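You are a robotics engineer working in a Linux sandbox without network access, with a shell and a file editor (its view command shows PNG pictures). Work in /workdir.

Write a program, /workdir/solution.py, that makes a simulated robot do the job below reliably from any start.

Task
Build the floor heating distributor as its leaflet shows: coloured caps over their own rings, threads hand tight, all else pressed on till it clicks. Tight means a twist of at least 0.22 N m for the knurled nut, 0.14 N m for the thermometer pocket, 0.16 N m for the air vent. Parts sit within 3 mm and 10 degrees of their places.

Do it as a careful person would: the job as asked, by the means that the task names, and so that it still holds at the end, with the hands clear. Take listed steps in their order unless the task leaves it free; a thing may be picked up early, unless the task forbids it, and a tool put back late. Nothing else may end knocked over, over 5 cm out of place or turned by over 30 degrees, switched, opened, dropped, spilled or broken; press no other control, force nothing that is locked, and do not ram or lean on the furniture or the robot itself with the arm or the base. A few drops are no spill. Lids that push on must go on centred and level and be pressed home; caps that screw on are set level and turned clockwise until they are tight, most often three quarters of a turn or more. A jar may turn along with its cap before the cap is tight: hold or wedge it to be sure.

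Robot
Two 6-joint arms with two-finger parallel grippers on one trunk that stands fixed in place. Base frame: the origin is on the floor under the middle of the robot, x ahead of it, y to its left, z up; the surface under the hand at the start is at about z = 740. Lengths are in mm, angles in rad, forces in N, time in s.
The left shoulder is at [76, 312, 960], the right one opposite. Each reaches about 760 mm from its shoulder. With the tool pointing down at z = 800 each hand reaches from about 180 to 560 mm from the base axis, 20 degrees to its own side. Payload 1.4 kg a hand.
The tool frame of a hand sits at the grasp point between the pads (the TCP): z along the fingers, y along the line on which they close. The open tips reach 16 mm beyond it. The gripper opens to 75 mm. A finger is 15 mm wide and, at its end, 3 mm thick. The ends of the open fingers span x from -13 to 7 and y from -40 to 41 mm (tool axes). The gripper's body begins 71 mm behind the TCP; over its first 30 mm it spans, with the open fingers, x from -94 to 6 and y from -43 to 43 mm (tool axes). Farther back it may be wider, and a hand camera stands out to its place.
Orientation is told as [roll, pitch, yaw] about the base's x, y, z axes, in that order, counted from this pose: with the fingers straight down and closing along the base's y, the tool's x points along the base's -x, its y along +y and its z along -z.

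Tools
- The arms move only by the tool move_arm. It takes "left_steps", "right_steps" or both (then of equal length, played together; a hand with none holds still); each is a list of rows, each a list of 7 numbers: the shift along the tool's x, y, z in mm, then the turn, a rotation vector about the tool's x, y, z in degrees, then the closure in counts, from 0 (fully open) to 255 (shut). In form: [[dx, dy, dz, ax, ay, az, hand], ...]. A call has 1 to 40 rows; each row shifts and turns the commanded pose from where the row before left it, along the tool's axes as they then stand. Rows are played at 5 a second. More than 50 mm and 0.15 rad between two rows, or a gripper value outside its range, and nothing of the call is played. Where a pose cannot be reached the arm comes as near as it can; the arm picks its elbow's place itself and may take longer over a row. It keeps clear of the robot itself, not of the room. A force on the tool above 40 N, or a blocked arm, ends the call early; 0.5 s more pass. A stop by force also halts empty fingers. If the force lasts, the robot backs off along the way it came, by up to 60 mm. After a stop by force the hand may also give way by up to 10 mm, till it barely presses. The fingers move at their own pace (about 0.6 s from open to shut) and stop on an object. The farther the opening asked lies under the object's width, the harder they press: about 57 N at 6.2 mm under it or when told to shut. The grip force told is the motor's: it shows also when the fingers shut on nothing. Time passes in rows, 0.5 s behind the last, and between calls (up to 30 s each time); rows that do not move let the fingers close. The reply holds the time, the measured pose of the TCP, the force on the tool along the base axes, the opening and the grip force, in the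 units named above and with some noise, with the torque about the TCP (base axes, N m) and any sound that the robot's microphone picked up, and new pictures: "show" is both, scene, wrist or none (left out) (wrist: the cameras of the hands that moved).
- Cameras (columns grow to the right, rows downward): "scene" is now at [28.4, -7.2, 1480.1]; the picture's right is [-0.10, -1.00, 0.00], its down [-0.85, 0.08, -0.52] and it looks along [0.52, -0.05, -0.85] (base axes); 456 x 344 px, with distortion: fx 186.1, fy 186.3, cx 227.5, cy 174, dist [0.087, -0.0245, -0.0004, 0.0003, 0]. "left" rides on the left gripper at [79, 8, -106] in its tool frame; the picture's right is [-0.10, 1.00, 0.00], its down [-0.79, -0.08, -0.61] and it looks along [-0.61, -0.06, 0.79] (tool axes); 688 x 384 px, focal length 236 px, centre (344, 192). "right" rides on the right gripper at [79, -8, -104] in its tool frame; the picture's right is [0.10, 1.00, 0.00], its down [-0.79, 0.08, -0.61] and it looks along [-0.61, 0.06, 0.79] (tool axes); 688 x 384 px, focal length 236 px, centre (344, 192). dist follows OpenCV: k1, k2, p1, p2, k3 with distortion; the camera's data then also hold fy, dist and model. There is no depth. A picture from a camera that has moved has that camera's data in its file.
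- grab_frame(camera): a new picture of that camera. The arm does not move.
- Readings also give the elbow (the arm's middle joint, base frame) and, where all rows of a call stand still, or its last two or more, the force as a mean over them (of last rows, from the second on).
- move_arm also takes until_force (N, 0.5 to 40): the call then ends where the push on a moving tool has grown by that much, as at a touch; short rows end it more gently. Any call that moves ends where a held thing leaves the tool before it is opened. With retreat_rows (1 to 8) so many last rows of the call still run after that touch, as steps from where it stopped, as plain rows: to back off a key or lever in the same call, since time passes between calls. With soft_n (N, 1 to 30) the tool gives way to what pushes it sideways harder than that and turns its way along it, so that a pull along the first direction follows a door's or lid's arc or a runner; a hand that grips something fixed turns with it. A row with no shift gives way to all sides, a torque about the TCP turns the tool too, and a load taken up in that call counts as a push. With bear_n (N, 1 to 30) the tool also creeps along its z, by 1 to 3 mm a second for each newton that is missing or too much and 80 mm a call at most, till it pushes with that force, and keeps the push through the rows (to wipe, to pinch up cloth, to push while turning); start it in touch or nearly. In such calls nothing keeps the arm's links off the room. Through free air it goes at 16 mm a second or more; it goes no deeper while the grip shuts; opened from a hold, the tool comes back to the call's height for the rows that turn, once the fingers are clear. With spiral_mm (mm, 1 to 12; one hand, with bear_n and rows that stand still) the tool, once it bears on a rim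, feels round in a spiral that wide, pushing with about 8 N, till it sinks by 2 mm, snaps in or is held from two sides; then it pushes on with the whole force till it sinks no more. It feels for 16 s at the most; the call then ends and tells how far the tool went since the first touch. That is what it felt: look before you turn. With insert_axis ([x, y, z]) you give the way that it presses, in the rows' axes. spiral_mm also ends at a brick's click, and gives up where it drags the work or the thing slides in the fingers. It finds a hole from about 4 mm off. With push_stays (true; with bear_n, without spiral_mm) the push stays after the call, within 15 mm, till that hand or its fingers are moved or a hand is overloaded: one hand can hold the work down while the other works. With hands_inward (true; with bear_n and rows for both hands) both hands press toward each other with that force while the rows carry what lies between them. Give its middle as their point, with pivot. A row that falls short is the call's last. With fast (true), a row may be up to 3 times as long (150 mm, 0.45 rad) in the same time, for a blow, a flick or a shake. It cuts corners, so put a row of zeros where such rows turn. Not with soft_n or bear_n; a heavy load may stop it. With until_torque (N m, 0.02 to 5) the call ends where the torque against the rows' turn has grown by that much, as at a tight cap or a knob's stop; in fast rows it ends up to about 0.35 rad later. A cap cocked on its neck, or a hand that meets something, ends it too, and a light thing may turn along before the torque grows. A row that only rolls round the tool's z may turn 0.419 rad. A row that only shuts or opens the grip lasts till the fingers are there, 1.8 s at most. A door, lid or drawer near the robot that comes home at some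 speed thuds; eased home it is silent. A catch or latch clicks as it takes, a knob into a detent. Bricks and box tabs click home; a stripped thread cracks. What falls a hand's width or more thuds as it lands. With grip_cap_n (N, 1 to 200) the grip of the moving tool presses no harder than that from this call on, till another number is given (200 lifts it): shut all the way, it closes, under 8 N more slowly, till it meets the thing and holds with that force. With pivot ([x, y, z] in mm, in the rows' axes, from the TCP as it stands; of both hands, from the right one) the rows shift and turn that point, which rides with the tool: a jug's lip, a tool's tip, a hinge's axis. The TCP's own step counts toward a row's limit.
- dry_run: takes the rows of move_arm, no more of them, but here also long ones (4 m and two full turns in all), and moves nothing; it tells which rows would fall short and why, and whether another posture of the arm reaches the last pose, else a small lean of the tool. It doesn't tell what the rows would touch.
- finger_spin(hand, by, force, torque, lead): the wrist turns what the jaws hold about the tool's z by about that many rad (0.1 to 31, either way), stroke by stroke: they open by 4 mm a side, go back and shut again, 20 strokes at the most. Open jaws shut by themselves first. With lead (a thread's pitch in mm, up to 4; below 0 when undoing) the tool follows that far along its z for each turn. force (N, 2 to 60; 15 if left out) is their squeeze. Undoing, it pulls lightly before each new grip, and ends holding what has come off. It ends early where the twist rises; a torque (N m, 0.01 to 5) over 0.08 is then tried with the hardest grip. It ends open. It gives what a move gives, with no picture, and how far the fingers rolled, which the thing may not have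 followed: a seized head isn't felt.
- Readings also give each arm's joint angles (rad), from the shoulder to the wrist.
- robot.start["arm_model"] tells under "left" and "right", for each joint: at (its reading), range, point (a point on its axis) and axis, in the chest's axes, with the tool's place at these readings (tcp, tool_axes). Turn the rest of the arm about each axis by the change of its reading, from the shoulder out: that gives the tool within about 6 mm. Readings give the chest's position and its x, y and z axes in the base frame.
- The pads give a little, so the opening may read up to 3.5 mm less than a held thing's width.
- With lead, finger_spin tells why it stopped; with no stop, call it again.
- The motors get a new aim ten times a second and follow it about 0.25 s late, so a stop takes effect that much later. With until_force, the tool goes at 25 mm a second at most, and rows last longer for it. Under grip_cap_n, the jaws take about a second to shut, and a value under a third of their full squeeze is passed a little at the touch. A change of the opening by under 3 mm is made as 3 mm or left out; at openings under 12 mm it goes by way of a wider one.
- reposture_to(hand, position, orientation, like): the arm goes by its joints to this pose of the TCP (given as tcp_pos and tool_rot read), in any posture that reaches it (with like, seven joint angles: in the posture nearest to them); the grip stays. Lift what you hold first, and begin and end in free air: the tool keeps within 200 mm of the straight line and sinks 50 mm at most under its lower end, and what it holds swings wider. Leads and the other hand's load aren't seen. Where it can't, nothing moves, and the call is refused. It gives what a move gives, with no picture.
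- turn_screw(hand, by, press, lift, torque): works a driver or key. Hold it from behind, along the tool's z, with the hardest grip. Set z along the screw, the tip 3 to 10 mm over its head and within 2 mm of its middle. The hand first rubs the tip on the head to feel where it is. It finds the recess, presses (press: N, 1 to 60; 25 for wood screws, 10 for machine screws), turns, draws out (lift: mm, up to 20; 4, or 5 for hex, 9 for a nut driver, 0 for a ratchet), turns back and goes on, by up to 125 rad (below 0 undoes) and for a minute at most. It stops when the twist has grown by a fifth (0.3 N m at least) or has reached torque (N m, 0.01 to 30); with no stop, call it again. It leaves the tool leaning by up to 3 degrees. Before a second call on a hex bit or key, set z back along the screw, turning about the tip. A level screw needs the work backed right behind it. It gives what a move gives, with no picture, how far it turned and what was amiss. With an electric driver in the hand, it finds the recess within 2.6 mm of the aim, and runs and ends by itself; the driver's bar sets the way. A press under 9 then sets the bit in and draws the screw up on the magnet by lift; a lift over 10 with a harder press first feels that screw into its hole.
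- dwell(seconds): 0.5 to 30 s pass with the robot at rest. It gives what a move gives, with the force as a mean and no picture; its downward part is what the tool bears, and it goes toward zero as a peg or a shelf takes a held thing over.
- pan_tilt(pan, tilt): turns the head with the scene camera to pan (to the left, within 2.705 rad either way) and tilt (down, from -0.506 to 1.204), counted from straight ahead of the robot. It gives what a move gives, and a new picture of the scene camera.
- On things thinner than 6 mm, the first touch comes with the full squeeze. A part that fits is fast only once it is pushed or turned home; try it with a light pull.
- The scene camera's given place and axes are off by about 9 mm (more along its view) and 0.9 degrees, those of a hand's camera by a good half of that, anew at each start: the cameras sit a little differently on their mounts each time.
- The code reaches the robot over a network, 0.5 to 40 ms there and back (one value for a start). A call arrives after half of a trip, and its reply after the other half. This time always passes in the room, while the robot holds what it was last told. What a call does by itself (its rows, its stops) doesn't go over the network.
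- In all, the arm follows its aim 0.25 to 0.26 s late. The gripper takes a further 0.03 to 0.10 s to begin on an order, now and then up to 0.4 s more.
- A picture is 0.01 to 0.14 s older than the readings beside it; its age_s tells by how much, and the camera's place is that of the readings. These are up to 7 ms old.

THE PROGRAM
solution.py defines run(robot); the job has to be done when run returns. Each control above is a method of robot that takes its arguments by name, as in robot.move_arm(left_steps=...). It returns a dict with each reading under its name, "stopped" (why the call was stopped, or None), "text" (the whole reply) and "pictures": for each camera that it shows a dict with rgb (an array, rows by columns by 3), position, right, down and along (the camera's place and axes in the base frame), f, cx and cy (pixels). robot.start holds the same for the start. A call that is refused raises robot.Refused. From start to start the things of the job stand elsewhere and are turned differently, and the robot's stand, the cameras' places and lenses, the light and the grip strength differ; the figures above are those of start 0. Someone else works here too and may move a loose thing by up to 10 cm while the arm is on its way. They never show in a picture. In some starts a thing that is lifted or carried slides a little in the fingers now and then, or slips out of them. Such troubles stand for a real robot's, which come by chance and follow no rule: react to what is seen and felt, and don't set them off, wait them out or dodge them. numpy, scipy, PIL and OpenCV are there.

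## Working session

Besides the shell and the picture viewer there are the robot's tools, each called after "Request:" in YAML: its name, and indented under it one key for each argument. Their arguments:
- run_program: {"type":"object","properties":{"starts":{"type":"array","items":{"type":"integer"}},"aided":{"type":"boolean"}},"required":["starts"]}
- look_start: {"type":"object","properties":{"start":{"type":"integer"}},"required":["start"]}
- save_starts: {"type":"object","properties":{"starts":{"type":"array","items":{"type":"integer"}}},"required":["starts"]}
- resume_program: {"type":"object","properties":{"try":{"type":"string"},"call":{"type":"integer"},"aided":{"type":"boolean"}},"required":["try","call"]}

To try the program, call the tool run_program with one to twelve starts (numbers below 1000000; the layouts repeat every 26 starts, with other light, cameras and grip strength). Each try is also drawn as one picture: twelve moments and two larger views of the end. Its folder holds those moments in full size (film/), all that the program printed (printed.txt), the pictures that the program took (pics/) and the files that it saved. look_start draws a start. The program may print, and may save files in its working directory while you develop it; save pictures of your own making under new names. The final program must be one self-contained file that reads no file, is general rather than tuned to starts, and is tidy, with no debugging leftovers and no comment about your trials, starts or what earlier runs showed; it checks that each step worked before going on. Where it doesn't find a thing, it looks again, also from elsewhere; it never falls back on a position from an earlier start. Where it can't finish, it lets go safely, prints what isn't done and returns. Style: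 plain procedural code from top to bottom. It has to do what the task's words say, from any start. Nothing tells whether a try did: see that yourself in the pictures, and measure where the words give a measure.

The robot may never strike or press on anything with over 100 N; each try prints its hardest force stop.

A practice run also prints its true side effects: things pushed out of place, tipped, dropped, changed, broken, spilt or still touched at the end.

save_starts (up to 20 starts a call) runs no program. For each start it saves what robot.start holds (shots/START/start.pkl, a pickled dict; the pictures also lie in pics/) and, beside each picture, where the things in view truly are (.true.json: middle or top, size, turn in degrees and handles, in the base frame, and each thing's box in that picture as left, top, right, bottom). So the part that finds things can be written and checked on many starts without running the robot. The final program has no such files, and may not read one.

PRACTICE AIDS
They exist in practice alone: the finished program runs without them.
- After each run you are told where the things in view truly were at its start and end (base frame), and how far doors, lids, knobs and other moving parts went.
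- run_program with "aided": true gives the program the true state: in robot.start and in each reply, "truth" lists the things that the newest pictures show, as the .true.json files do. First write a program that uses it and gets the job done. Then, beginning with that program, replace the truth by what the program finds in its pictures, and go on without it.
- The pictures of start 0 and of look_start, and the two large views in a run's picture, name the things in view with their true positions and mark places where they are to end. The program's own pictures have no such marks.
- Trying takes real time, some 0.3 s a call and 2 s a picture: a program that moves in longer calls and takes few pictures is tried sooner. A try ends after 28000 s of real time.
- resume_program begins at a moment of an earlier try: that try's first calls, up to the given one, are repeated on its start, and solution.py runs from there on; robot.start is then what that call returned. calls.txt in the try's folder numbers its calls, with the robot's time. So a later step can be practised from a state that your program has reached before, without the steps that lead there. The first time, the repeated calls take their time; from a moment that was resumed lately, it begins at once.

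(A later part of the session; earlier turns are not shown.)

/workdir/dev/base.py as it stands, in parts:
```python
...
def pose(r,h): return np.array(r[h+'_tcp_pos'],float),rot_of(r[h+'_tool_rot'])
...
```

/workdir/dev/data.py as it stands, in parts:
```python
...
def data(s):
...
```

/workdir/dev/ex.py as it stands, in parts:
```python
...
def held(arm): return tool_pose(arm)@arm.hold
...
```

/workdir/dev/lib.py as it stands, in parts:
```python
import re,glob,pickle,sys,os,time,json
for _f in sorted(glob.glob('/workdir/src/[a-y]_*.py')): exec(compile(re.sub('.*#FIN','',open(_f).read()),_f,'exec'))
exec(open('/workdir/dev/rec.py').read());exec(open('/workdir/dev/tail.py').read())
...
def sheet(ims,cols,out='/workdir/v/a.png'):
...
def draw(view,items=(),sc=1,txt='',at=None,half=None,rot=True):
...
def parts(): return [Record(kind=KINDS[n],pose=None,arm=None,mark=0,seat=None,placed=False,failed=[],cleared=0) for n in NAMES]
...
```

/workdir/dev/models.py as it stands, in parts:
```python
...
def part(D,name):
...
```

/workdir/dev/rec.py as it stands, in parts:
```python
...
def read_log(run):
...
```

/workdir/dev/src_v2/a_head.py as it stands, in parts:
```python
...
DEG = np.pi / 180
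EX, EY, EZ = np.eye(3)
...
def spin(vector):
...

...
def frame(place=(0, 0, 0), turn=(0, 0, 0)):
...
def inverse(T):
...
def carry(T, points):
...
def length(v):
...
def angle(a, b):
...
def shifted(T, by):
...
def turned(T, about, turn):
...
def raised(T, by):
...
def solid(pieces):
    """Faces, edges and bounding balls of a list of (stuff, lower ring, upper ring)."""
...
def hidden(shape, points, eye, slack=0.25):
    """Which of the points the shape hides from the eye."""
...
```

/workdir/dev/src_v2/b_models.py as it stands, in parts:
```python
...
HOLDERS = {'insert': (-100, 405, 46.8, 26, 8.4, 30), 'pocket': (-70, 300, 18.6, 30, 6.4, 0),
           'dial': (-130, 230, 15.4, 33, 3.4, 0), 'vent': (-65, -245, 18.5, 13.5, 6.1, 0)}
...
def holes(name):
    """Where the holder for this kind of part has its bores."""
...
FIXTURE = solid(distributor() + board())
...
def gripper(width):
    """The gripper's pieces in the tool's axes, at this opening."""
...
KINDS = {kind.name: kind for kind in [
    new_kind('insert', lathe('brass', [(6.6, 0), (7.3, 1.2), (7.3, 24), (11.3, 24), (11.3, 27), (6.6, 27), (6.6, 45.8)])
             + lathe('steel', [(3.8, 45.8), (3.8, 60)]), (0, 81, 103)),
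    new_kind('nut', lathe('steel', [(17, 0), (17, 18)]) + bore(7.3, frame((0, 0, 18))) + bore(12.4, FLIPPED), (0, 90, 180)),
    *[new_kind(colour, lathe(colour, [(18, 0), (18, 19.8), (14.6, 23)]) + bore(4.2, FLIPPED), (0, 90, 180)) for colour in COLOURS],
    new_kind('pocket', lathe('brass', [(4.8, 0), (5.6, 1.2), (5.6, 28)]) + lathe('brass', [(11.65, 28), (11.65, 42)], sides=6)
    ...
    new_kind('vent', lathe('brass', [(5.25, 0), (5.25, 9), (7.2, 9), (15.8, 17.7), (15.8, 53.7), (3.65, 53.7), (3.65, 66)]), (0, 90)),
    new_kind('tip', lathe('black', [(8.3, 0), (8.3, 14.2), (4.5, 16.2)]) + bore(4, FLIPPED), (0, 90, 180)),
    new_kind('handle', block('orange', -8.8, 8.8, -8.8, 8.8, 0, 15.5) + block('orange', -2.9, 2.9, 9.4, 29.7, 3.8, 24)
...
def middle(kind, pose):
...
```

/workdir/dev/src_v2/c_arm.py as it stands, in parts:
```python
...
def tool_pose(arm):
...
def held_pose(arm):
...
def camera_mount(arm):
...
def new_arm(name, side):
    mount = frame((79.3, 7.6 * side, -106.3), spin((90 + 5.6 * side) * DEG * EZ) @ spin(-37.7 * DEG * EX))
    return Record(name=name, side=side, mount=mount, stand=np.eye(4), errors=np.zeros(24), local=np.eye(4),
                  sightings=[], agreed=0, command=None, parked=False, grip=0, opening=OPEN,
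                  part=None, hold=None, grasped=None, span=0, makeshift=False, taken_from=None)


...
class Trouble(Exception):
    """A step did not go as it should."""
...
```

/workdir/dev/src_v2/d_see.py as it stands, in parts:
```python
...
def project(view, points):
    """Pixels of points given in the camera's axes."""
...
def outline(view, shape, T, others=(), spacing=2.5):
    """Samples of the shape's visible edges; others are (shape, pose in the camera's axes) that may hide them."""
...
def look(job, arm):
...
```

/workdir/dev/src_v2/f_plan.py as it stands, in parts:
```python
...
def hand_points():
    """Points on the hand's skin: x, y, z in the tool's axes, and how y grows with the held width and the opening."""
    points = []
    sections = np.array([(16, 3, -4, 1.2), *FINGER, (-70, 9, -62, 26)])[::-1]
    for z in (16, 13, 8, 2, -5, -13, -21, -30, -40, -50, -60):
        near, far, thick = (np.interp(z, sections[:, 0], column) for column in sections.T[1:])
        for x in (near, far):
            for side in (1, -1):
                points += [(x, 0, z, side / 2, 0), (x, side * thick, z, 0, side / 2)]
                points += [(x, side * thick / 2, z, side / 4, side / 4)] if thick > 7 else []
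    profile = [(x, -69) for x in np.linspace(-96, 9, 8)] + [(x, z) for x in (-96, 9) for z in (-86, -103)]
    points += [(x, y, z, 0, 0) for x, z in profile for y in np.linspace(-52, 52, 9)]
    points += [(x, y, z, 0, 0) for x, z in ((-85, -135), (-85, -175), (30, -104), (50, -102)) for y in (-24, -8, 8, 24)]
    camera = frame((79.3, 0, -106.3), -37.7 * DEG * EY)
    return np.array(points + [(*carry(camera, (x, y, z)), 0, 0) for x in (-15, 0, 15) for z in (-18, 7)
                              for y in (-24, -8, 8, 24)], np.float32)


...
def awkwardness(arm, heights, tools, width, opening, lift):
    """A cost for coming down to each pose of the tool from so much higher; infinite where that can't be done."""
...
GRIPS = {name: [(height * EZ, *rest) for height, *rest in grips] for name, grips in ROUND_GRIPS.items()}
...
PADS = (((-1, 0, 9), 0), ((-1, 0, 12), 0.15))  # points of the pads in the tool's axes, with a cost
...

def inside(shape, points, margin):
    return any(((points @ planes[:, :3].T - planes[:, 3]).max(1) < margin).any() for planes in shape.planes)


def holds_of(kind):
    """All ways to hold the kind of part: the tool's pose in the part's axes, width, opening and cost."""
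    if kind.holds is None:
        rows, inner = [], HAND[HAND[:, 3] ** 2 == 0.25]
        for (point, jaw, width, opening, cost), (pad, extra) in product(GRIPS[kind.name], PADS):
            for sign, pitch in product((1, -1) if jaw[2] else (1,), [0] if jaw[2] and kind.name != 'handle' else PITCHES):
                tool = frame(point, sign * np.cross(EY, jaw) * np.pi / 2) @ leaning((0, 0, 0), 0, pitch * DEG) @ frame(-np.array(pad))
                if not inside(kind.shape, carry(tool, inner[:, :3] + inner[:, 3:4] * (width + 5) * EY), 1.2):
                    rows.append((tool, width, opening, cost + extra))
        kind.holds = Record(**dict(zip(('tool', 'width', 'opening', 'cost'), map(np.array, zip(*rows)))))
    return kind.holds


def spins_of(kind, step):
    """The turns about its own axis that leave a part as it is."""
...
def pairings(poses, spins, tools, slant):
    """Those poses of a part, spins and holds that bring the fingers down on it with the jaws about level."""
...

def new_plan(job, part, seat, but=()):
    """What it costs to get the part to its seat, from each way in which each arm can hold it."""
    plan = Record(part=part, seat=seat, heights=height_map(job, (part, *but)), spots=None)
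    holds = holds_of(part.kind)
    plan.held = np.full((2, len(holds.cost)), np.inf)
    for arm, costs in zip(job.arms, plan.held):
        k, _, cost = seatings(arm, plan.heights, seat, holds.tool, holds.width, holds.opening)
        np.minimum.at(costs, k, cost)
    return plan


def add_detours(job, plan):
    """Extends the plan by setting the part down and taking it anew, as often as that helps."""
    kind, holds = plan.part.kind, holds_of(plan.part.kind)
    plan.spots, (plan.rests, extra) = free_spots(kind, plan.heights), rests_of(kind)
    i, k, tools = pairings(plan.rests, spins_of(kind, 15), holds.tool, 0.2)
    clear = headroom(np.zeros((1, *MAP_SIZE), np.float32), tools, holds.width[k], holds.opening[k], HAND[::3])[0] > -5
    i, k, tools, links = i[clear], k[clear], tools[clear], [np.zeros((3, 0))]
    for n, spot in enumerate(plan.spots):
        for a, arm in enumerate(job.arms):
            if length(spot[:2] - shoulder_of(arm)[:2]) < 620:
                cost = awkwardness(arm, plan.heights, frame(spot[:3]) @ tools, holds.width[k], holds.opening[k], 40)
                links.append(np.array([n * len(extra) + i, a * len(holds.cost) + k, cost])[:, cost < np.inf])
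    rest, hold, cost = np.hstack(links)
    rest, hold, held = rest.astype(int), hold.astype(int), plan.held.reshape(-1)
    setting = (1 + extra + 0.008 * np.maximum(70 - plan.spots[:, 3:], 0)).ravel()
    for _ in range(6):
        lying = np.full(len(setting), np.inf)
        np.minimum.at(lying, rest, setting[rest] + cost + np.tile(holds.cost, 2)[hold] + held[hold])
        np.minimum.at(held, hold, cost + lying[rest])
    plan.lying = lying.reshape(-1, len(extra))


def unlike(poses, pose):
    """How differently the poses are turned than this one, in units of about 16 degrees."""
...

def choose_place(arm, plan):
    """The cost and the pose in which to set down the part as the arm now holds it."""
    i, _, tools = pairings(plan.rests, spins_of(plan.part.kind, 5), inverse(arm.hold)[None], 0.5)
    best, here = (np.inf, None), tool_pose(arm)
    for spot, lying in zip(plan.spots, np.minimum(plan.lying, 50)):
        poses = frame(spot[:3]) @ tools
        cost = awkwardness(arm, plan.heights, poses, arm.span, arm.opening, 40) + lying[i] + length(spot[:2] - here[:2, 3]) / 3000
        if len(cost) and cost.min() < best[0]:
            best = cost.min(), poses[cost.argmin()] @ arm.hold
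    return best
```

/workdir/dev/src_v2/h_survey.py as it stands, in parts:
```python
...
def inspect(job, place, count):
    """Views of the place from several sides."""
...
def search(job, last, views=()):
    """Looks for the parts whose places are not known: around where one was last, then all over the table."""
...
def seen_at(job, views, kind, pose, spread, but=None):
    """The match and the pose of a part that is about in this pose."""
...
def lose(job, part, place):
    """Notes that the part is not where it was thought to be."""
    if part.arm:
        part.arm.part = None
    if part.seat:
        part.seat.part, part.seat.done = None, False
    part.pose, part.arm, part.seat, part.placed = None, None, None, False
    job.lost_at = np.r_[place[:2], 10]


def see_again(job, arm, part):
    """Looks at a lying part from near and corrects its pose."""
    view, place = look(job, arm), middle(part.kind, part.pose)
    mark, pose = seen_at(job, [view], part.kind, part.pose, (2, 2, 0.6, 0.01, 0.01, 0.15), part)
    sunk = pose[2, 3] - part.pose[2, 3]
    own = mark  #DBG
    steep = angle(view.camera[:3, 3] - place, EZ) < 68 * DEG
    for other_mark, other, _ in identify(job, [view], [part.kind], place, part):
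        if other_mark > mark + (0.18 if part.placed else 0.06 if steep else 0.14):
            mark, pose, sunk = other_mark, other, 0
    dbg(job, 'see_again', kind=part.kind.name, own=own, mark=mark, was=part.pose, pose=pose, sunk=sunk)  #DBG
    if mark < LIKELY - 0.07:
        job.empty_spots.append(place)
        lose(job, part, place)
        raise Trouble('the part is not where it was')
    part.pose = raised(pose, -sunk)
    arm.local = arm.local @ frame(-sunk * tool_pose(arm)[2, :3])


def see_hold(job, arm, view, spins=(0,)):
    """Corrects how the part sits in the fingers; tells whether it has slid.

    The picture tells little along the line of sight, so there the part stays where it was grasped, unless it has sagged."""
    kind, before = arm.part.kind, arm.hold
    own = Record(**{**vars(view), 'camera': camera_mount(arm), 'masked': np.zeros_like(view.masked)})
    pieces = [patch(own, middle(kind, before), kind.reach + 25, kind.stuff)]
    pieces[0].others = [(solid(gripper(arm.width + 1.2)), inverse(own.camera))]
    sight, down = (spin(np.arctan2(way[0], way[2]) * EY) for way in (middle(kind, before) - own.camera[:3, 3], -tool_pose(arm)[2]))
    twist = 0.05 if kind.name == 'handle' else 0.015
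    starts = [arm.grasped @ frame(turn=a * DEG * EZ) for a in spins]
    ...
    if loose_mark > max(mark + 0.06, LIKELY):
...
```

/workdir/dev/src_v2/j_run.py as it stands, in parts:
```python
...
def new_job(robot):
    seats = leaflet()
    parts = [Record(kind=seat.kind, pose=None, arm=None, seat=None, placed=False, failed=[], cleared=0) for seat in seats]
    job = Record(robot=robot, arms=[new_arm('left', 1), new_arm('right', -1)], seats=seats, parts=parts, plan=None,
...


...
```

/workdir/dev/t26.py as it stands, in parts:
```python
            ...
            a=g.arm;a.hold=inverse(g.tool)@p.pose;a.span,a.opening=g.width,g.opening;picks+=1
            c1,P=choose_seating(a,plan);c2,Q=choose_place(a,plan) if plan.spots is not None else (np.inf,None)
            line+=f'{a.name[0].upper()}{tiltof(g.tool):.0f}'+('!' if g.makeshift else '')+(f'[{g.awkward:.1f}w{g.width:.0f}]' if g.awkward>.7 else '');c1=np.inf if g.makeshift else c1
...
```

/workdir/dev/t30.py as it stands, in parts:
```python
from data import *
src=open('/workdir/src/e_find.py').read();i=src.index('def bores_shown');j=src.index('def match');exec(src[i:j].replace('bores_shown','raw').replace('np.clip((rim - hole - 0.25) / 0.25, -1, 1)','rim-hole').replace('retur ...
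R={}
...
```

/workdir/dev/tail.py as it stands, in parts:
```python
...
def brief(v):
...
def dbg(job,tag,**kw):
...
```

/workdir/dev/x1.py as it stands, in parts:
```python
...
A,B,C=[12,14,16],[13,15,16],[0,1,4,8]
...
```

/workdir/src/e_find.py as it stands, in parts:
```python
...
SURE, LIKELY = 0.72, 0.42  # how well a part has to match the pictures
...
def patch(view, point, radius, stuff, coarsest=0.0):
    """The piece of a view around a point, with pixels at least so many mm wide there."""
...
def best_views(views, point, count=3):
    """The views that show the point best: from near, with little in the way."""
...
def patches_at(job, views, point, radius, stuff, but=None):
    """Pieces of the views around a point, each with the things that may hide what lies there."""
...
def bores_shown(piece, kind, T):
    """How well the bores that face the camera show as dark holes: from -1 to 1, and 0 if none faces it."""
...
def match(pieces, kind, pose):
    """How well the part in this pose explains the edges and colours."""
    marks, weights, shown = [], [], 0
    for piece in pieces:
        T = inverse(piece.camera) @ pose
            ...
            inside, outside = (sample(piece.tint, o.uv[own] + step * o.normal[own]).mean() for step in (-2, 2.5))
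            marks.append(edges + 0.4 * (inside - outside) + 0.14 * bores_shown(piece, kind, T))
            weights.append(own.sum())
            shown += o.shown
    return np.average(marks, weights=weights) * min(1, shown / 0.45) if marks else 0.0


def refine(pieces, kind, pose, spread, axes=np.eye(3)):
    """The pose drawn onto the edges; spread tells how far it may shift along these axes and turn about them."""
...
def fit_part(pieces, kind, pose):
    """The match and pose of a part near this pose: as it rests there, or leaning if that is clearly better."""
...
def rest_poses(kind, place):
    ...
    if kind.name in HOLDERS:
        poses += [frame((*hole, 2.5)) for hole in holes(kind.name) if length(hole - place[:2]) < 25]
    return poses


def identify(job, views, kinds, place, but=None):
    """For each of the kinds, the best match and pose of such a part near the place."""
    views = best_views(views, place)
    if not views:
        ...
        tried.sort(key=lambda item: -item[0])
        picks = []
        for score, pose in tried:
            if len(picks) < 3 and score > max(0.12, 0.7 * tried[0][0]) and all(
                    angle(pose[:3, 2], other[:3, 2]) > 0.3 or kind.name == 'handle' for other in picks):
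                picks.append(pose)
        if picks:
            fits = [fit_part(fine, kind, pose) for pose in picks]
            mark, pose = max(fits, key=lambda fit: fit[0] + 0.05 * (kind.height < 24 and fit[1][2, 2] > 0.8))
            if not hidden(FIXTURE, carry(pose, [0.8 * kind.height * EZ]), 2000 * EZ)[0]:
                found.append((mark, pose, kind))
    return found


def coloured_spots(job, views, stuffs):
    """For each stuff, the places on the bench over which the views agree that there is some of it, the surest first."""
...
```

```bash
cd /workdir; cp -r src dev/src_v3; python3 - <<'EOF'
import re
def sub(f,a,b,n=1):
    p='/workdir/src/'+f;s=open(p).read()
    assert s.count(a)>=1,(f,a)
    assert n==0 or s.count(a)==n,(f,a,s.count(a))
    open(p,'w').write(s.replace(a,b))
# A
sub('f_plan.py','''    for z in (16, 13, 8, 2, -5, -13, -21, -30, -40, -50, -60):
        near, far, thick = (np.interp(z, sections[:, 0], column) for column in sections.T[1:])
        for x in (near, far):
''','''    for z in (16, 13, 8, 2, -4, -11, -18, -25, -32, -39, -46, -54, -62):
        near, thick = (np.interp(z, sections[:, 0], column) for column in sections.T[1::2])
        for x in (near, np.interp(z, (-54, 13, 16), (-94, -7, -4))):
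''')
sub('f_plan.py','''+ [(x, z) for x in (-96, 9) for z in (-86, -103)]''','''+ [(-96, -54), *product((-96, 9), (-86, -103))]''')
# B
sub('f_plan.py','''                    rows.append((tool, width, opening, cost + extra))
        kind.holds = Record(**dict(zip(('tool', 'width', 'opening', 'cost'), map(np.array, zip(*rows)))))
''','''                    rows.append((tool, width, opening, cost + extra, n))
        kind.holds = Record(**dict(zip(('tool', 'width', 'opening', 'cost', 'grip'), map(np.array, zip(*rows)))))
''')
sub('f_plan.py','''        for (point, jaw, width, opening, cost), (pad, extra) in product(GRIPS[kind.name], PADS):
''','''        for n, ((point, jaw, width, opening, cost), (pad, extra)) in enumerate(product(GRIPS[kind.name], PADS)):
''')
sub('f_plan.py','''    rest, hold, held = rest.astype(int), hold.astype(int), plan.held.reshape(-1)
    setting = (1 + extra + 0.008 * np.maximum(70 - plan.spots[:, 3:], 0)).ravel()
    for _ in range(6):
        lying = np.full(len(setting), np.inf)
        np.minimum.at(lying, rest, setting[rest] + cost + np.tile(holds.cost, 2)[hold] + held[hold])
        np.minimum.at(held, hold, cost + lying[rest])
''','''    rest, hold = rest.astype(int), hold.astype(int)
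    setting = (1 + extra + 0.008 * np.maximum(70 - plan.spots[:, 3:], 0)).ravel()
    slant = 16.2 * np.array([unlike(holds.tool, tool) for tool in holds.tool])
    tipping = np.where((holds.grip[:, None] == holds.grip) & (slant < max(slants_of(kind)) + 1), TIPPING * slant, np.inf)
    for _ in range(6):
        lying, placing = np.full(len(setting), np.inf), np.full(plan.held.size, np.inf)
        np.minimum.at(lying, rest, setting[rest] + cost + (holds.cost + plan.held).ravel()[hold])
        np.minimum.at(placing, hold, cost + lying[rest])
        plan.held = np.minimum(plan.held, (placing.reshape(2, 1, -1) + tipping).min(2))
''')
sub('f_plan.py','''def new_plan(job''','''def slants_of(kind):
    """By how many degrees the part may be off its rest when it is let go."""
    return (0, -6, 6, -12, 12) if kind.height <= 24 else (0,)


def new_plan(job''')
sub('f_plan.py','''

def inside(shape''','''TIPPING = 0.02  # the cost of each degree by which a part tips into its rest


def inside(shape''')
s=open('/workdir/src/f_plan.py').read()
i=s.index('def choose_place')
s=s[:i]+'''def choose_place(arm, plan):
    """Where to set down the part as the arm now holds it: the cost, the tool's pose and the pose in which it then rests."""
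    kind, best, here = plan.part.kind, (np.inf, None, None), tool_pose(arm)
    for slant in slants_of(kind):
        hold = turned(arm.hold, PADS[0][0], slant * DEG * EY)
        i, _, tools = pairings(plan.rests, spins_of(kind, 5), inverse(hold)[None], 0.5)
        rests = tools @ hold
        tools[:, 2, 3] -= ((tools @ arm.hold)[:, 2] @ np.c_[kind.corners, np.ones(len(kind.corners))].T).min(1)
        for spot, lying in zip(plan.spots, np.minimum(plan.lying, 50)):
            cost = lying[i] + TIPPING * abs(slant) + length(spot[:2] - here[:2, 3]) / 3000
            ok = np.flatnonzero(cost < best[0])
            cost = cost[ok] + awkwardness(arm, plan.heights, frame(spot[:3]) @ tools[ok], arm.span, arm.opening, 40)
            if len(ok) and cost.min() < best[0]:
                n = ok[cost.argmin()]
                best = cost.min(), shifted(tools[n], spot[:3]), shifted(rests[n], spot[:3])
    return best
'''
open('/workdir/src/f_plan.py','w').write(s)
# D
sub('b_models.py','[(8.3, 0), (8.3, 14.2), (4.5, 16.2)]','[(8, 0), (8, 13.9), (4.7, 15.6)]')
sub('e_find.py','''    marks, weights, shown = [], [], 0
''','''    marks, weights, bores, shown = [], [], [], 0
''')
sub('e_find.py','''            marks.append(edges + 0.4 * (inside - outside) + 0.14 * bores_shown(piece, kind, T))
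            weights.append(own.sum())
            shown += o.shown
    return np.average(marks, weights=weights) * min(1, shown / 0.45) if marks else 0.0
''','''            marks.append(edges + 0.4 * (inside - outside))
            weights.append(own.sum())
            bores.append(bores_shown(piece, kind, T))
            shown += o.shown
    if not marks:
        return 0.0
    return (np.average(marks, weights=weights) + 0.14 * sum(bores) / max(np.count_nonzero(bores), 1)) * min(1, shown / 0.45)
''')
sub('e_find.py','''def identify(job, views, kinds, place, but=None):
    """For each of the kinds, the best match and pose of such a part near the place."""
''','''def identify(job, views, kinds, place, but=None, doubt=0):
    """For each of the kinds, the best match and pose of such a part near the place.

    The part named as but hides nothing, and a pose that is turned over from its own loses doubt of its match."""
''')
sub('e_find.py','''            fits = [fit_part(fine, kind, pose) for pose in picks]
''','''            fits = [fit_part(fine, kind, pose) for pose in picks]
            fits = [(mark - (doubt and doubt * turned_over(pose, but.pose)), pose) for mark, pose in fits]
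''')
sub('e_find.py','''def identify(job''','''def turned_over(pose, other):
    return angle(pose[:3, 2], other[:3, 2]) > 0.7


def identify(job''')
EOF
cd dev; sed -i 's/c2,Q=choose_place(a,plan) if plan.spots is not None else (np.inf,None)/c2,TT,Q=choose_place(a,plan) if plan.spots is not None else (np.inf,None,None)/; s/p.pose=Q;line+=f.(/p.pose=Q;line+=f"_{tiltof(TT):.0f}"+f'"'"'(/' t26.py; tail -8 t26.py; cat data.py
(OMP_NUM_THREADS=1 python3 t25.py 0 1 2 3 4 5 6 7 8 9 10 11 > o1 2>&1 &) ; OMP_NUM_THREADS=1 python3 t25.py 12 13 14 15 16 17 18 19 20 21 22 24 > o2 2>&1; sleep 8; cat o1 o2
```

```text
            if g.cost==np.inf: line+='NONE' +('seat' if plan.held.min()==np.inf else '');break
            a=g.arm;a.hold=inverse(g.tool)@p.pose;a.span,a.opening=g.width,g.opening;picks+=1
            c1,P=choose_seating(a,plan);c2,TT,Q=choose_place(a,plan) if plan.spots is not None else (np.inf,None,None)
            line+=f'{a.name[0].upper()}{tiltof(g.tool):.0f}'+('!' if g.makeshift else '')+(f'[{g.awkward:.1f}w{g.width:.0f}]' if g.awkward>.7 else '');c1=np.inf if g.makeshift else c1
            if c1<=c2: line+=f'>{tiltof(P@inverse(a.hold)):.0f}' if k or abs(p.pose[2,2]-1)>.02 else '';break
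            p.pose=Q;line+=f"_{tiltof(TT):.0f}"+f'({np.degrees(np.arccos(np.clip(Q[2,2],-1,1))):.0f})'
        p.pose=seat.pose;p.seat=seat
    print(s,[int(x) for x in off],f'{time.process_time()-t0:.0f}s n{picks}',line,flush=True)
from lib import *
def data(s):
    V,close,truth,off,arms=pickle.load(open(f'/workdir/dev/sv/{s}.pkl','rb'))
    V=V[:7]+V[11:18]+V[7:11]+V[18:];g=np.zeros(3)
    for v in V+close: v.masked=np.zeros((384,688),bool);v.masked=cover(v,gripper(75),inverse(v.mount),3);v.grey=g=grey_of(v,g)
    return V,close,truth,off,arms
ALLS=[*range(23),24]
Traceback (most recent call last):
  File "/workdir/dev/t25.py", line 4, in <module>
    job=Record(parts=parts(),found=[]);t0=time.process_time();find_parts(job,V);dt=time.process_time()-t0;line=''
                                                              ~~~~~~~~~~^^^^^^^
  File "/workdir/src/e_find.py", line 258, in find_parts
    doubt = 0.06 * sum(length((place - spot)[:2]) < 25 for spot in job.empty_spots)
                                                                   ^^^^^^^^^^^^^^^
AttributeError: 'types.SimpleNamespace' object has no attribute 'empty_spots'
Traceback (most recent call last):
  File "/workdir/dev/t25.py", line 4, in <module>
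    job=Record(parts=parts(),found=[]);t0=time.process_time();find_parts(job,V);dt=time.process_time()-t0;line=''
                                                              ~~~~~~~~~~^^^^^^^
  File "/workdir/src/e_find.py", line 258, in find_parts
    doubt = 0.06 * sum(length((place - spot)[:2]) < 25 for spot in job.empty_spots)
                                                                   ^^^^^^^^^^^^^^^
AttributeError: 'types.SimpleNamespace' object has no attribute 'empty_spots'
```

```bash
cd /workdir/dev; sed -i 's/job=Record(parts=parts(),found=\[\])/job=Record(parts=parts(),found=[],empty_spots=[])/' t25.py
(OMP_NUM_THREADS=1 python3 t25.py 0 1 2 3 4 5 6 7 8 9 10 11 > o1 2>&1 &) ; OMP_NUM_THREADS=1 python3 t25.py 12 13 14 15 16 17 18 19 20 21 22 24 > o2 2>&1; sleep 8; cat o1 o2
```

```text
0 19s n63  | ha48 po43
1 21s n72  | ha47 in42
2 16s n56  po53 | po44 po42
3 19s n63  nu55<7mm,150/19> po72<5mm,75/75> | di40 nu40
4 16s n64  | ve42 di41
5 21s n66  | in41 po41
6 23s n69  [dial MISSING] | po37 in36
7 17s n51  | in43 po42
8 17s n58  | po45 po36
9 19s n62  | di48 po42
10 26s n80  po52 | ha57 di43
11 16s n53  | ve43 in34
12 24s n69  nu42<12mm,90/0> [nut MISSING] | ve59 di50
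13 20s n63  po61<6mm,91/90> | ha45 ha43
14 17s n55  | po42 in40
15 21s n65  | po41 po41
16 19s n60  nu58<6mm,30/30> di48 | in40 po39
17 19s n59  | di44 ha42
18 25s n79  di51 | in51 ti46
19 29s n86  in52 ha54 | ha43 in41
20 24s n77  | di56 ha44
21 18s n62  | in47 po45
22 18s n64  in52 [insert MISSING] | in39 in39
24 21s n64  | ha57 in40
```

```bash
cd /workdir/dev; mkdir -p /tmp/old; sed 's#/workdir/src/#/workdir/dev/src_v2/#' lib.py > /tmp/old/lib.py; cp data.py /tmp/old/; sed '/pickle.dump/d' t25.py > /tmp/old/t25.py; (cd /tmp/old; OMP_NUM_THREADS=1 python3 t25.py 6 12 18 22 3 16 > o1 2>&1 &) ; OMP_NUM_THREADS=1 timeout 550 python3 t26.py 0 12 13 21 24 19 1 16; cat /tmp/old/o1
```

```text
0 [690, -65] 10s n22  in0.2:L60 in0.4:L60 in1.3:L48_48(0)R54>54 in1.3:L48_48(0)R48>48 nu2.0:R0_0(0)L51>51 nu0.9:R54 nu0.7:R51 nu0.8:R48 re0.8:L55 ye0.9:R51 gr0.6:R52 bl0.6:R48 po0.6:L-36>54 ve1.4:R17_18(90)R-36>54 di0.8:L51 ti1.0:R42 ha2.9:R7_6(90)L-36>54
12 [640, 35] 12s n22  in0.1:L42 in0.1:L42 in0.1:L48 in0.3:L60 nu1.7:R-0_-0(0)L42>42 nu0.7:R54 nu0.6:R48 nu2.0:R51_-33(0)R42>42 re0.3:L37 ye0.7:L36 gr0.5:R48 bl0.4:R43 po1.4:L14_27(75)L-33>42 ve0.3:R-38>51 di0.5:L29 ti3.7:R51_-33(90)R-36>54 ha2.2:R51_-39(0)L30>30
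13 [640, -65] 6s n22  in0.1:L48 in0.1:R42 in0.1:R36 in1.2:L0_-0(0)R30>30 nu0.6:R24>48 nu0.6:R42 nu0.5:R36 nu0.6:R36 re0.5:L49 ye1.0:L52 gr0.3:R36 bl0.3:R52>30 po1.9:L17_18(90)L-36>54 ve1.3:R18_18(90)R-36>54 di0.6:L41 ti3.7:R51_-33(90)R-36>54 ha2.4:R-30_48(0)L36>36
21 [640, 35] 6s n21  in0.1:L42 in0.1:L48 in0.1:L54 in0.2:L60 nu0.6:L48 nu0.7:R37>60 nu0.7:R48 nu0.6:R43 re0.3:L43 ye1.5:L55[0.8w36]>42 gr0.5:R49 bl0.4:R42 po1.3:L26_39(75)L-27>48 ve0.1:R37 di2.5:L51_-39(90)L-39>51 ti3.7:R51_-33(90)R-36>54 ha2.7:R-0_-0(90)L-36>54
24 [640, 35] 10s n21  in0.1:L36 in0.1:L42 in0.1:L47 in0.2:L52 nu1.7:R1_0(0)L36>36 nu0.8:R54 nu0.7:R48 nu0.6:R43 re0.3:L37 ye0.6:L42 gr0.6:R48 bl1.0:R33>42 po2.2:L30_-25(90)L-36>54 ve0.1:R36 di0.4:L30 ti3.8:R51_-33(90)R-36>54 ha2.1:L51_-39(0)L30>30
19 [640, -115] 6s n22  in0.1:R51 in0.2:L60 in1.2:L2_-0(0)R42>42 in1.2:L36_36(0)R36>36 nu0.6:R39>60 nu0.6:R48 nu0.6:R42 nu0.6:R36 re0.6:R47 ye0.5:R42 gr0.8:R53>36 bl0.4:R36 po1.8:L22_33(75)L-27>48 ve2.0:R30_0(90)R-36>54 di0.8:L48 ti0.7:R36 ha3.1:R14_6(90)L-36>54
1 [640, -15] 4s n19  in0.1:L42 in0.1:L48 in0.2:L54 in0.8:L60 nu0.8:L51 nu0.6:R51 nu0.6:R42 nu0.8:R18>42 re0.4:L43 ye0.9:L49 gr0.5:R42 bl0.4:R37 po2.8:L20!_-0(90)L-36>54 ve0.1:R36 di0.6:L36 ti0.7:R36 ha2.3:R-30_48(0)L36>36
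16 [590, -65] 4s n20  in0.1:L36 in0.1:L42 in0.2:L55 in0.2:R60 nu0.6:R12>42 nu0.6:R36 nu0.6:R30 nu0.7:R36 re0.4:L38 ye0.3:R37 gr0.3:R30 bl0.3:R24 po3.0:L10!_-0(90)L-36>54 ve1.4:R-1_0(90)R-36>54 di0.4:L30 ti0.8:R24 ha2.9:R-8_-6(90)L-30>60
6 18s n64  di54 | po37 in34
12 25s n80  nu45<12mm,90/0> [nut MISSING] ha51 | ve59 di50
```

```bash
sleep 60; cat /tmp/old/o1; cd /workdir/dev; cat > q.py <<'EOF'
from data import *
for s,name in ((6,'dial'),(22,'insert'),(12,'nut')):
    V,close,truth,off,arms=data(s)
    job=Record(parts=parts(),found=[],empty_spots=[])
    for n,P,t,y in truth:
        if n==name:
            K=KINDS[n];f=identify(job,V,[K],np.r_[P[:2],17]);print(s,n,P,t,y,[(round(m,2),brief(T),middle(K,T)) for m,T,k in f])
    sp=coloured_spots(job,V,[KINDS[name].stuff]);print(np.array(sp[KINDS[name].stuff]).round().tolist())
EOF
python3 q.py
```

```text
6 18s n64  di54 | po37 in34
12 25s n80  nu45<12mm,90/0> [nut MISSING] ha51 | ve59 di50
18 24s n85  po52 di51 | ti49 ti48
22 23s n77  in45 [insert MISSING] | ha37 in36
3 19s n72  nu52<3mm,90/19> po67<5mm,75/75> | nu40 di40
6 dial [-127.  431.   22.] 11 60.0 []
[[-28.0, -435.0, 8.0], [-40.0, 133.0, 17.0], [-36.0, -135.0, 17.0], [-68.0, -315.0, 17.0], [-348.0, -335.0, 8.0], [-116.0, 437.0, 45.0], [-112.0, -359.0, 17.0], [-408.0, 453.0, 36.0], [-420.0, 485.0, 8.0], [-408.0, 601.0, 36.0], [-420.0, 605.0, 8.0], [-96.0, 441.0, 17.0], [-80.0, -303.0, 45.0], [-136.0, -347.0, 45.0], [8.0, 73.0, 100.0], [-420.0, 377.0, 8.0], [-420.0, 417.0, 8.0], [-404.0, 357.0, 36.0], [-404.0, 321.0, 36.0], [-52.0, -431.0, 36.0]]
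22 insert [-26. 341.  30.] 0 172.0 [(np.float64(0.69), '[-26.  341.5  -0.1]t0h-136', array([-26.14, 341.34,  29.88]))]
22 insert [-200.  440.   21.] 0 172.0 [(np.float64(0.64), '[-200.2  439.4   -8.3]t0h-84', array([-200.15,  439.2 ,   21.67]))]
22 insert [-101.  210.   30.] 0 136.0 [(np.float64(0.6), '[-101.1  210.5   -0.2]t0h-96', array([-101.12,  210.4 ,   29.83]))]
22 insert [-215.  214.   21.] 0 -95.0 [(np.float64(0.52), '[-215.2  214.1   -8.1]t0h-172', array([-215.27,  214.07,   21.89]))]
[[-208.0, 157.0, 8.0], [-196.0, -63.0, 8.0], [-208.0, 353.0, 8.0], [-212.0, 213.0, 8.0], [-196.0, 441.0, 8.0], [-20.0, 345.0, 17.0], [-256.0, 621.0, 8.0], [-92.0, 213.0, 17.0], [-76.0, 285.0, 17.0], [-300.0, 621.0, 8.0], [-88.0, -235.0, 17.0], [-136.0, 229.0, 17.0], [-144.0, 437.0, 17.0], [-56.0, 377.0, 17.0], [-120.0, 373.0, 17.0]]
12 nut [ -91. -380.    9.] 0 171.0 [(np.float64(0.55), '[ -91.2 -379.7    0.1]t0h173', array([ -91.23, -379.7 ,    9.11]))]
12 nut [-167. -422.    5.] 20 138.0 [(np.float64(0.82), '[-162.9 -420.5   -2.6]t24h-168', array([-166.4 , -421.27,    5.65]))]
12 nut [ -59. -301.    9.] 0 -180.0 [(np.float64(0.59), '[ -58.3 -300.9   -0.6]t1h175', array([ -58.46, -300.86,    8.44]))]
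12 nut [-197. -327.    0.] 0 34.0 [(np.float64(0.91), '[-197.4 -325.8   -8.9]t0h-142', array([-197.44, -325.85,    0.1 ]))]
[[-120.0, 289.0, 45.0], [-40.0, 137.0, 17.0], [-48.0, -319.0, 17.0], [-188.0, -335.0, 8.0], [68.0, -231.0, 17.0], [-80.0, -395.0, 17.0], [16.0, -203.0, 45.0], [-40.0, -131.0, 17.0], [40.0, -231.0, 17.0], [-164.0, -447.0, 8.0], [-204.0, -287.0, 36.0], [-108.0, 285.0, 17.0], [-108.0, -327.0, 45.0], [0.0, -391.0, 17.0], [-76.0, -251.0, 45.0], [-172.0, -387.0, 36.0], [-36.0, -311.0, 45.0], [-32.0, -347.0, 45.0], [-36.0, -283.0, 45.0], [8.0, 133.0, 100.0]]
```

```bash
cd /workdir/dev; cat > q.py <<'EOF'
from data import *
V,close,truth,off,arms=data(6)
job=Record(parts=parts(),found=[],empty_spots=[]);K=KINDS['dial']
for place in (np.array([-127,431,17.]),np.array([-116,437,45.]),np.array([-127,431,35.])):
    print([(round(m,2),brief(T)) for m,T,k in identify(job,V,[K],place)])
place=np.array([-116,437,45.])
vs=best_views(V,place);fine=patches_at(job,vs,place,50,'steel')
m,P=fit_part(fine,K,frame((-130,435,0)));print(m,brief(P))
m,P=fit_part(fine,K,frame((-127,431,0)));print(m,brief(P))
sheet([draw(v,[(outline(v,K.shape,inverse(v.camera)@P).uv,(255,0,0))],4,at=project(v,carry(inverse(v.camera),place)),half=50) for v in vs],3)
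EOF
python3 q.py
```

```text
[]
[]
[]
0.5495732112626583 [-132.3  434.     1.6]t13h-35
0.5489675350019253 [-132.2  434.     1.5]t13h-35
```

View /workdir/v/a.png

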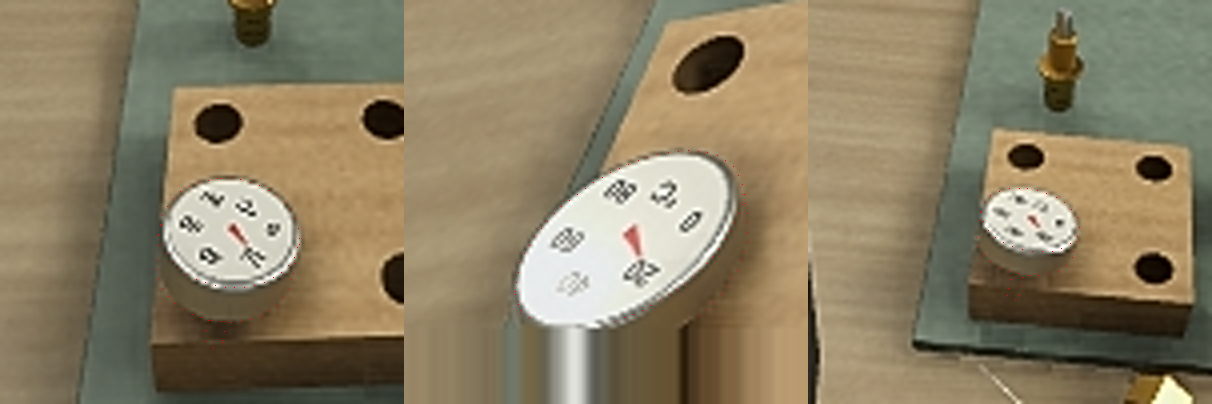

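```bash
cd /workdir/dev; python3 - <<'EOF'
s=open('/workdir/src/e_find.py').read()
s=s.replace("        picks = []\n","        picks = []\n        print([(round(a,2),brief(b)) for a,b in tried[:4]])\n")
open('/tmp/e_dbg.py','w').write(s)
EOF
cat > q.py <<'EOF'
from data import *
exec(open('/tmp/e_dbg.py').read())
V,close,truth,off,arms=data(6)
job=Record(parts=parts(),found=[],empty_spots=[]);K=KINDS['dial']
for place in (np.array([-127,431,17.]),np.array([-116,437,45.]),np.array([-127,431,35.])):
    print([(round(m,2),brief(T)) for m,T,k in identify(job,V,[K],place)])
EOF
python3 q.py
```

```text
[]
[(np.float64(0.53), '[-124.  429.    0.]t0h0'), (np.float64(0.38), '[-145.3  438.7   20.6]t90h-15'), (np.float64(0.37), '[-146.   431.    20.6]t90h0'), (np.float64(0.35), '[-83.6 439.9   2.3]t60h-165')]
[]
[(np.float64(0.45), '[-125.  429.    0.]t0h0'), (np.float64(0.33), '[-147.   429.    20.6]t90h0'), (np.float64(0.31), '[-146.3  438.7   20.6]t90h-15'), (np.float64(0.29), '[-146.3  421.3   20.6]t90h15')]
[]
```

```bash
cd /workdir; cat > dev/ed.py <<'EOF'
def sub(f,a,b,n=1):
    p='/workdir/src/'+f;s=open(p).read()
    assert s.count(a)>=1,(f,a)
    assert n==0 or s.count(a)==n,(f,a,s.count(a))
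    open(p,'w').write(s.replace(a,b))
def fn(f,name,new):
    """replace a whole top-level function"""
    import re
    p='/workdir/src/'+f;s=open(p).read()
    i=s.index(f'def {name}(');m=re.search(r'\n\n\n(?=\S)',s[i:]);j=i+m.start()+1 if m else len(s)
    open(p,'w').write(s[:i]+new.strip('\n')+'\n'+s[j:])
EOF
cd dev; python3 - <<'EOF'
from ed import *
sub('e_find.py','''        if picks:
            fits = [fit_part(fine, kind, pose) for pose in picks]
            fits = [(mark - (doubt and doubt * turned_over(pose, but.pose)), pose) for mark, pose in fits]
            mark, pose = max(fits, key=lambda fit: fit[0] + 0.05 * (kind.height < 24 and fit[1][2, 2] > 0.8))
            if not hidden(FIXTURE, carry(pose, [0.8 * kind.height * EZ]), 2000 * EZ)[0]:
                found.append((mark, pose, kind))
''','''        fits = [(mark - (doubt and doubt * turned_over(pose, but.pose)), pose, kind)
                for mark, pose in (fit_part(fine, kind, pose) for pose in picks)
                if not hidden(FIXTURE, carry(pose, [0.8 * kind.height * EZ]), 2000 * EZ)[0]]
        found += sorted(fits, key=lambda fit: fit[0] + 0.05 * (kind.height < 24 and fit[1][2, 2] > 0.8))[-1:]
''')
sub('e_find.py','''        poses += [frame((*hole, 2.5)) for hole in holes(kind.name) if length(hole - place[:2]) < 25]
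''','''        poses += [frame((*hole, 2.5)) for name in HOLDERS for hole in holes(name) if length(hole - place[:2]) < 25]
''')
# C, D
fn('h_survey.py','see_again','''
def see_again(job, arm, part):
    """Looks at a lying part from near and corrects its pose; a small one that seems turned over is seen from more sides."""
    kind, view, place = part.kind, look(job, arm), middle(part.kind, part.pose)
    mark, pose = seen_at(job, [view], kind, part.pose, (2, 2, 0.6, 0.01, 0.01, 0.15), part)
    sunk = pose[2, 3] - part.pose[2, 3]
    own = mark  #DBG
    doubt = 0.12 if part.known else 0.02 if angle(view.camera[:3, 3] - place, EZ) < 68 * DEG else 0.08
    for other_mark, other, _ in identify(job, [view], [kind], place, part, doubt):
        if other_mark > mark + 0.06:
            mark, pose, sunk = other_mark, other, 0
    dbg(job, 'see_again', kind=kind.name, own=own, mark=mark, was=part.pose, pose=pose, sunk=sunk)  #DBG
    if kind.height < 24 and mark > LIKELY - 0.07 and (turned_over(pose, part.pose) or part.doubted):
        for mark, pose, _ in identify(job, inspect(job, place, 3), [kind], place, part, 0.04 * part.known):
            sunk, part.doubted = 0, False
        dbg(job, 'see_again', kind=kind.name, own=-1.0, mark=mark, was=part.pose, pose=pose, sunk=sunk)  #DBG
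        part.known = True
    if mark < LIKELY - 0.07:
        job.empty_spots.append(place)
        lose(job, part, place)
        raise Trouble('the part is not where it was')
    part.pose = raised(pose, -sunk)
    arm.local = arm.local @ frame(-sunk * tool_pose(arm)[2, :3])
''')
fn('h_survey.py','see_hold','''
def apart(kind, A, B):
    """By how many mm and rad two poses of a part differ, its own turn aside."""
    return length(middle(kind, A) - middle(kind, B)), angle(A[:3, 2], B[:3, 2])


def see_hold(job, arm, view, spins=(0,)):
    """Corrects how the part sits in the fingers; tells whether it has slid.

    The picture tells little along the line of sight, so there the part stays where it was grasped, unless it has sagged."""
    kind, before = arm.part.kind, arm.hold
    own = Record(**{**vars(view), 'camera': camera_mount(arm), 'masked': np.zeros_like(view.masked)})
    pieces = [patch(own, middle(kind, before), kind.reach + 25, kind.stuff)]
    pieces[0].others = [(solid(gripper(arm.width + 1.2)), inverse(own.camera))]
    sight, down = (spin(np.arctan2(way[0], way[2]) * EY) for way in (middle(kind, before) - own.camera[:3, 3], -tool_pose(arm)[2]))
    twist = 0.05 if kind.name == 'handle' else 0.015
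    starts = [(arm.grasped @ frame(turn=a * DEG * EZ), False) for a in spins] + [(T, True) for T in arm.sagged]
    fits = [(refine(pieces, kind, T, (1.5, 0.6, 0.5, twist, 0.015, twist), sight), T, sagged) for T, sagged in starts]
    mark, arm.hold, start, sagged = max(((match(pieces, kind, fit[0]) - 0.03 * fit[2], *fit) for fit in fits), key=lambda fit: fit[0])
    arm.grasped = arm.grasped if sagged else start
    starts = [turned(shifted(arm.hold, down @ (x, 0, z)), PADS[0][0], turn * EY)
              for x, z, turn in product((0, -5, 5), (0, -4, 5, 10), (0, -0.25, 0.25))]
    starts.sort(key=lambda T: -match(pieces, kind, T))
    fits = [refine(pieces, kind, T, (1.5, 0.8, 4, 0.04, 0.15, 0.04), down) for T in [arm.hold, before, *starts[:2]]]
    doubts = [0.04 + min(np.dot(apart(kind, T, arm.hold), (0.015, 0.6)), 0.16) for T in fits]
    loose_mark, loose = max(((match(pieces, kind, T) - doubt, T) for T, doubt in zip(fits, doubts)), key=lambda fit: fit[0])
    if loose_mark > max(mark, LIKELY - 0.1):
        arm.hold, arm.sagged = loose, [loose]
    shift, turn = apart(kind, arm.hold, before)
    slid = shift > 3 or turn > 6 * DEG
    dbg(job, 'see_hold', kind=kind.name, mark=mark, loose=loose_mark, before=before, hold=arm.hold, slid=slid, pose=held_pose(arm))  #DBG
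    return slid
''')
sub('c_arm.py','grasped=None, span=0','grasped=None, sagged=[], span=0')
sub('h_survey.py','part.pose, part.arm, part.seat, part.placed = None, None, None, False\n    job.lost_at = np.r_[place[:2], 10]',
 'part.pose, part.arm, part.seat, part.known, part.failed = None, None, None, False, []\n    job.lost_at, job.clicked = np.r_[place[:2], 10], False')
sub('j_run.py','placed=False, failed=[], cleared=0) for seat in seats]','known=False, doubted=False, failed=[], cleared=0)\n             for seat in seats]')
EOF
sed -i 's/placed=False/known=False,doubted=False/' lib.py; grep -n "placed" ../src/*; grep -h close_on ../runs/018_*/out.txt | awk '{print}' | sed 's/.*miss=//' | head -0; python3 - <<'EOF'
import sys;sys.path.insert(0,'/workdir/dev')
from lib import *
rows=[]
for d in sorted(glob.glob('/workdir/runs/018_*')):
    L=read_log(d.split('/')[-1]);last=None
    for x in L:
        if x[0]=='move_arm': last=x
        if x[0]=='note' and x[1]=='close_on':
            a='right' if 'right_steps' in last[1] else 'left';T=x[2]['tool'];dz=(T[:3,:3]@x[2]['miss'][:3]);rows.append((dz[2],last[2][a+'_contact_force'][2],length(dz)))
rows=np.array(rows);print(rows[np.argsort(-rows[:,0])][:14]);print(np.percentile(rows,[1,5,50,95],axis=0),len(rows))
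EOF
```

```text
../src/i_skills.py:69:        part.placed = not arm.makeshift
[[ 8.1  14.8   8.27]
 [ 7.48 17.2   7.66]
 [ 6.74 19.3   7.  ]
 [ 5.54 16.6   5.59]
 [ 5.35 12.8   5.49]
 [ 3.56 33.7   4.25]
 [ 3.05  9.6   4.06]
 [ 2.87 12.7   2.9 ]
 [ 2.58 10.5   2.66]
 [ 2.26  6.8   2.26]
 [ 1.36  1.    1.39]
 [ 1.32  0.1   1.39]
 [ 1.04  2.6   1.21]
 [ 0.93  1.9   1.13]]
[[-1.13 -0.51  0.26]
 [-0.83  0.    0.35]
 [ 0.06  1.    0.74]
 [ 5.38 15.07  5.5 ]] 78
```

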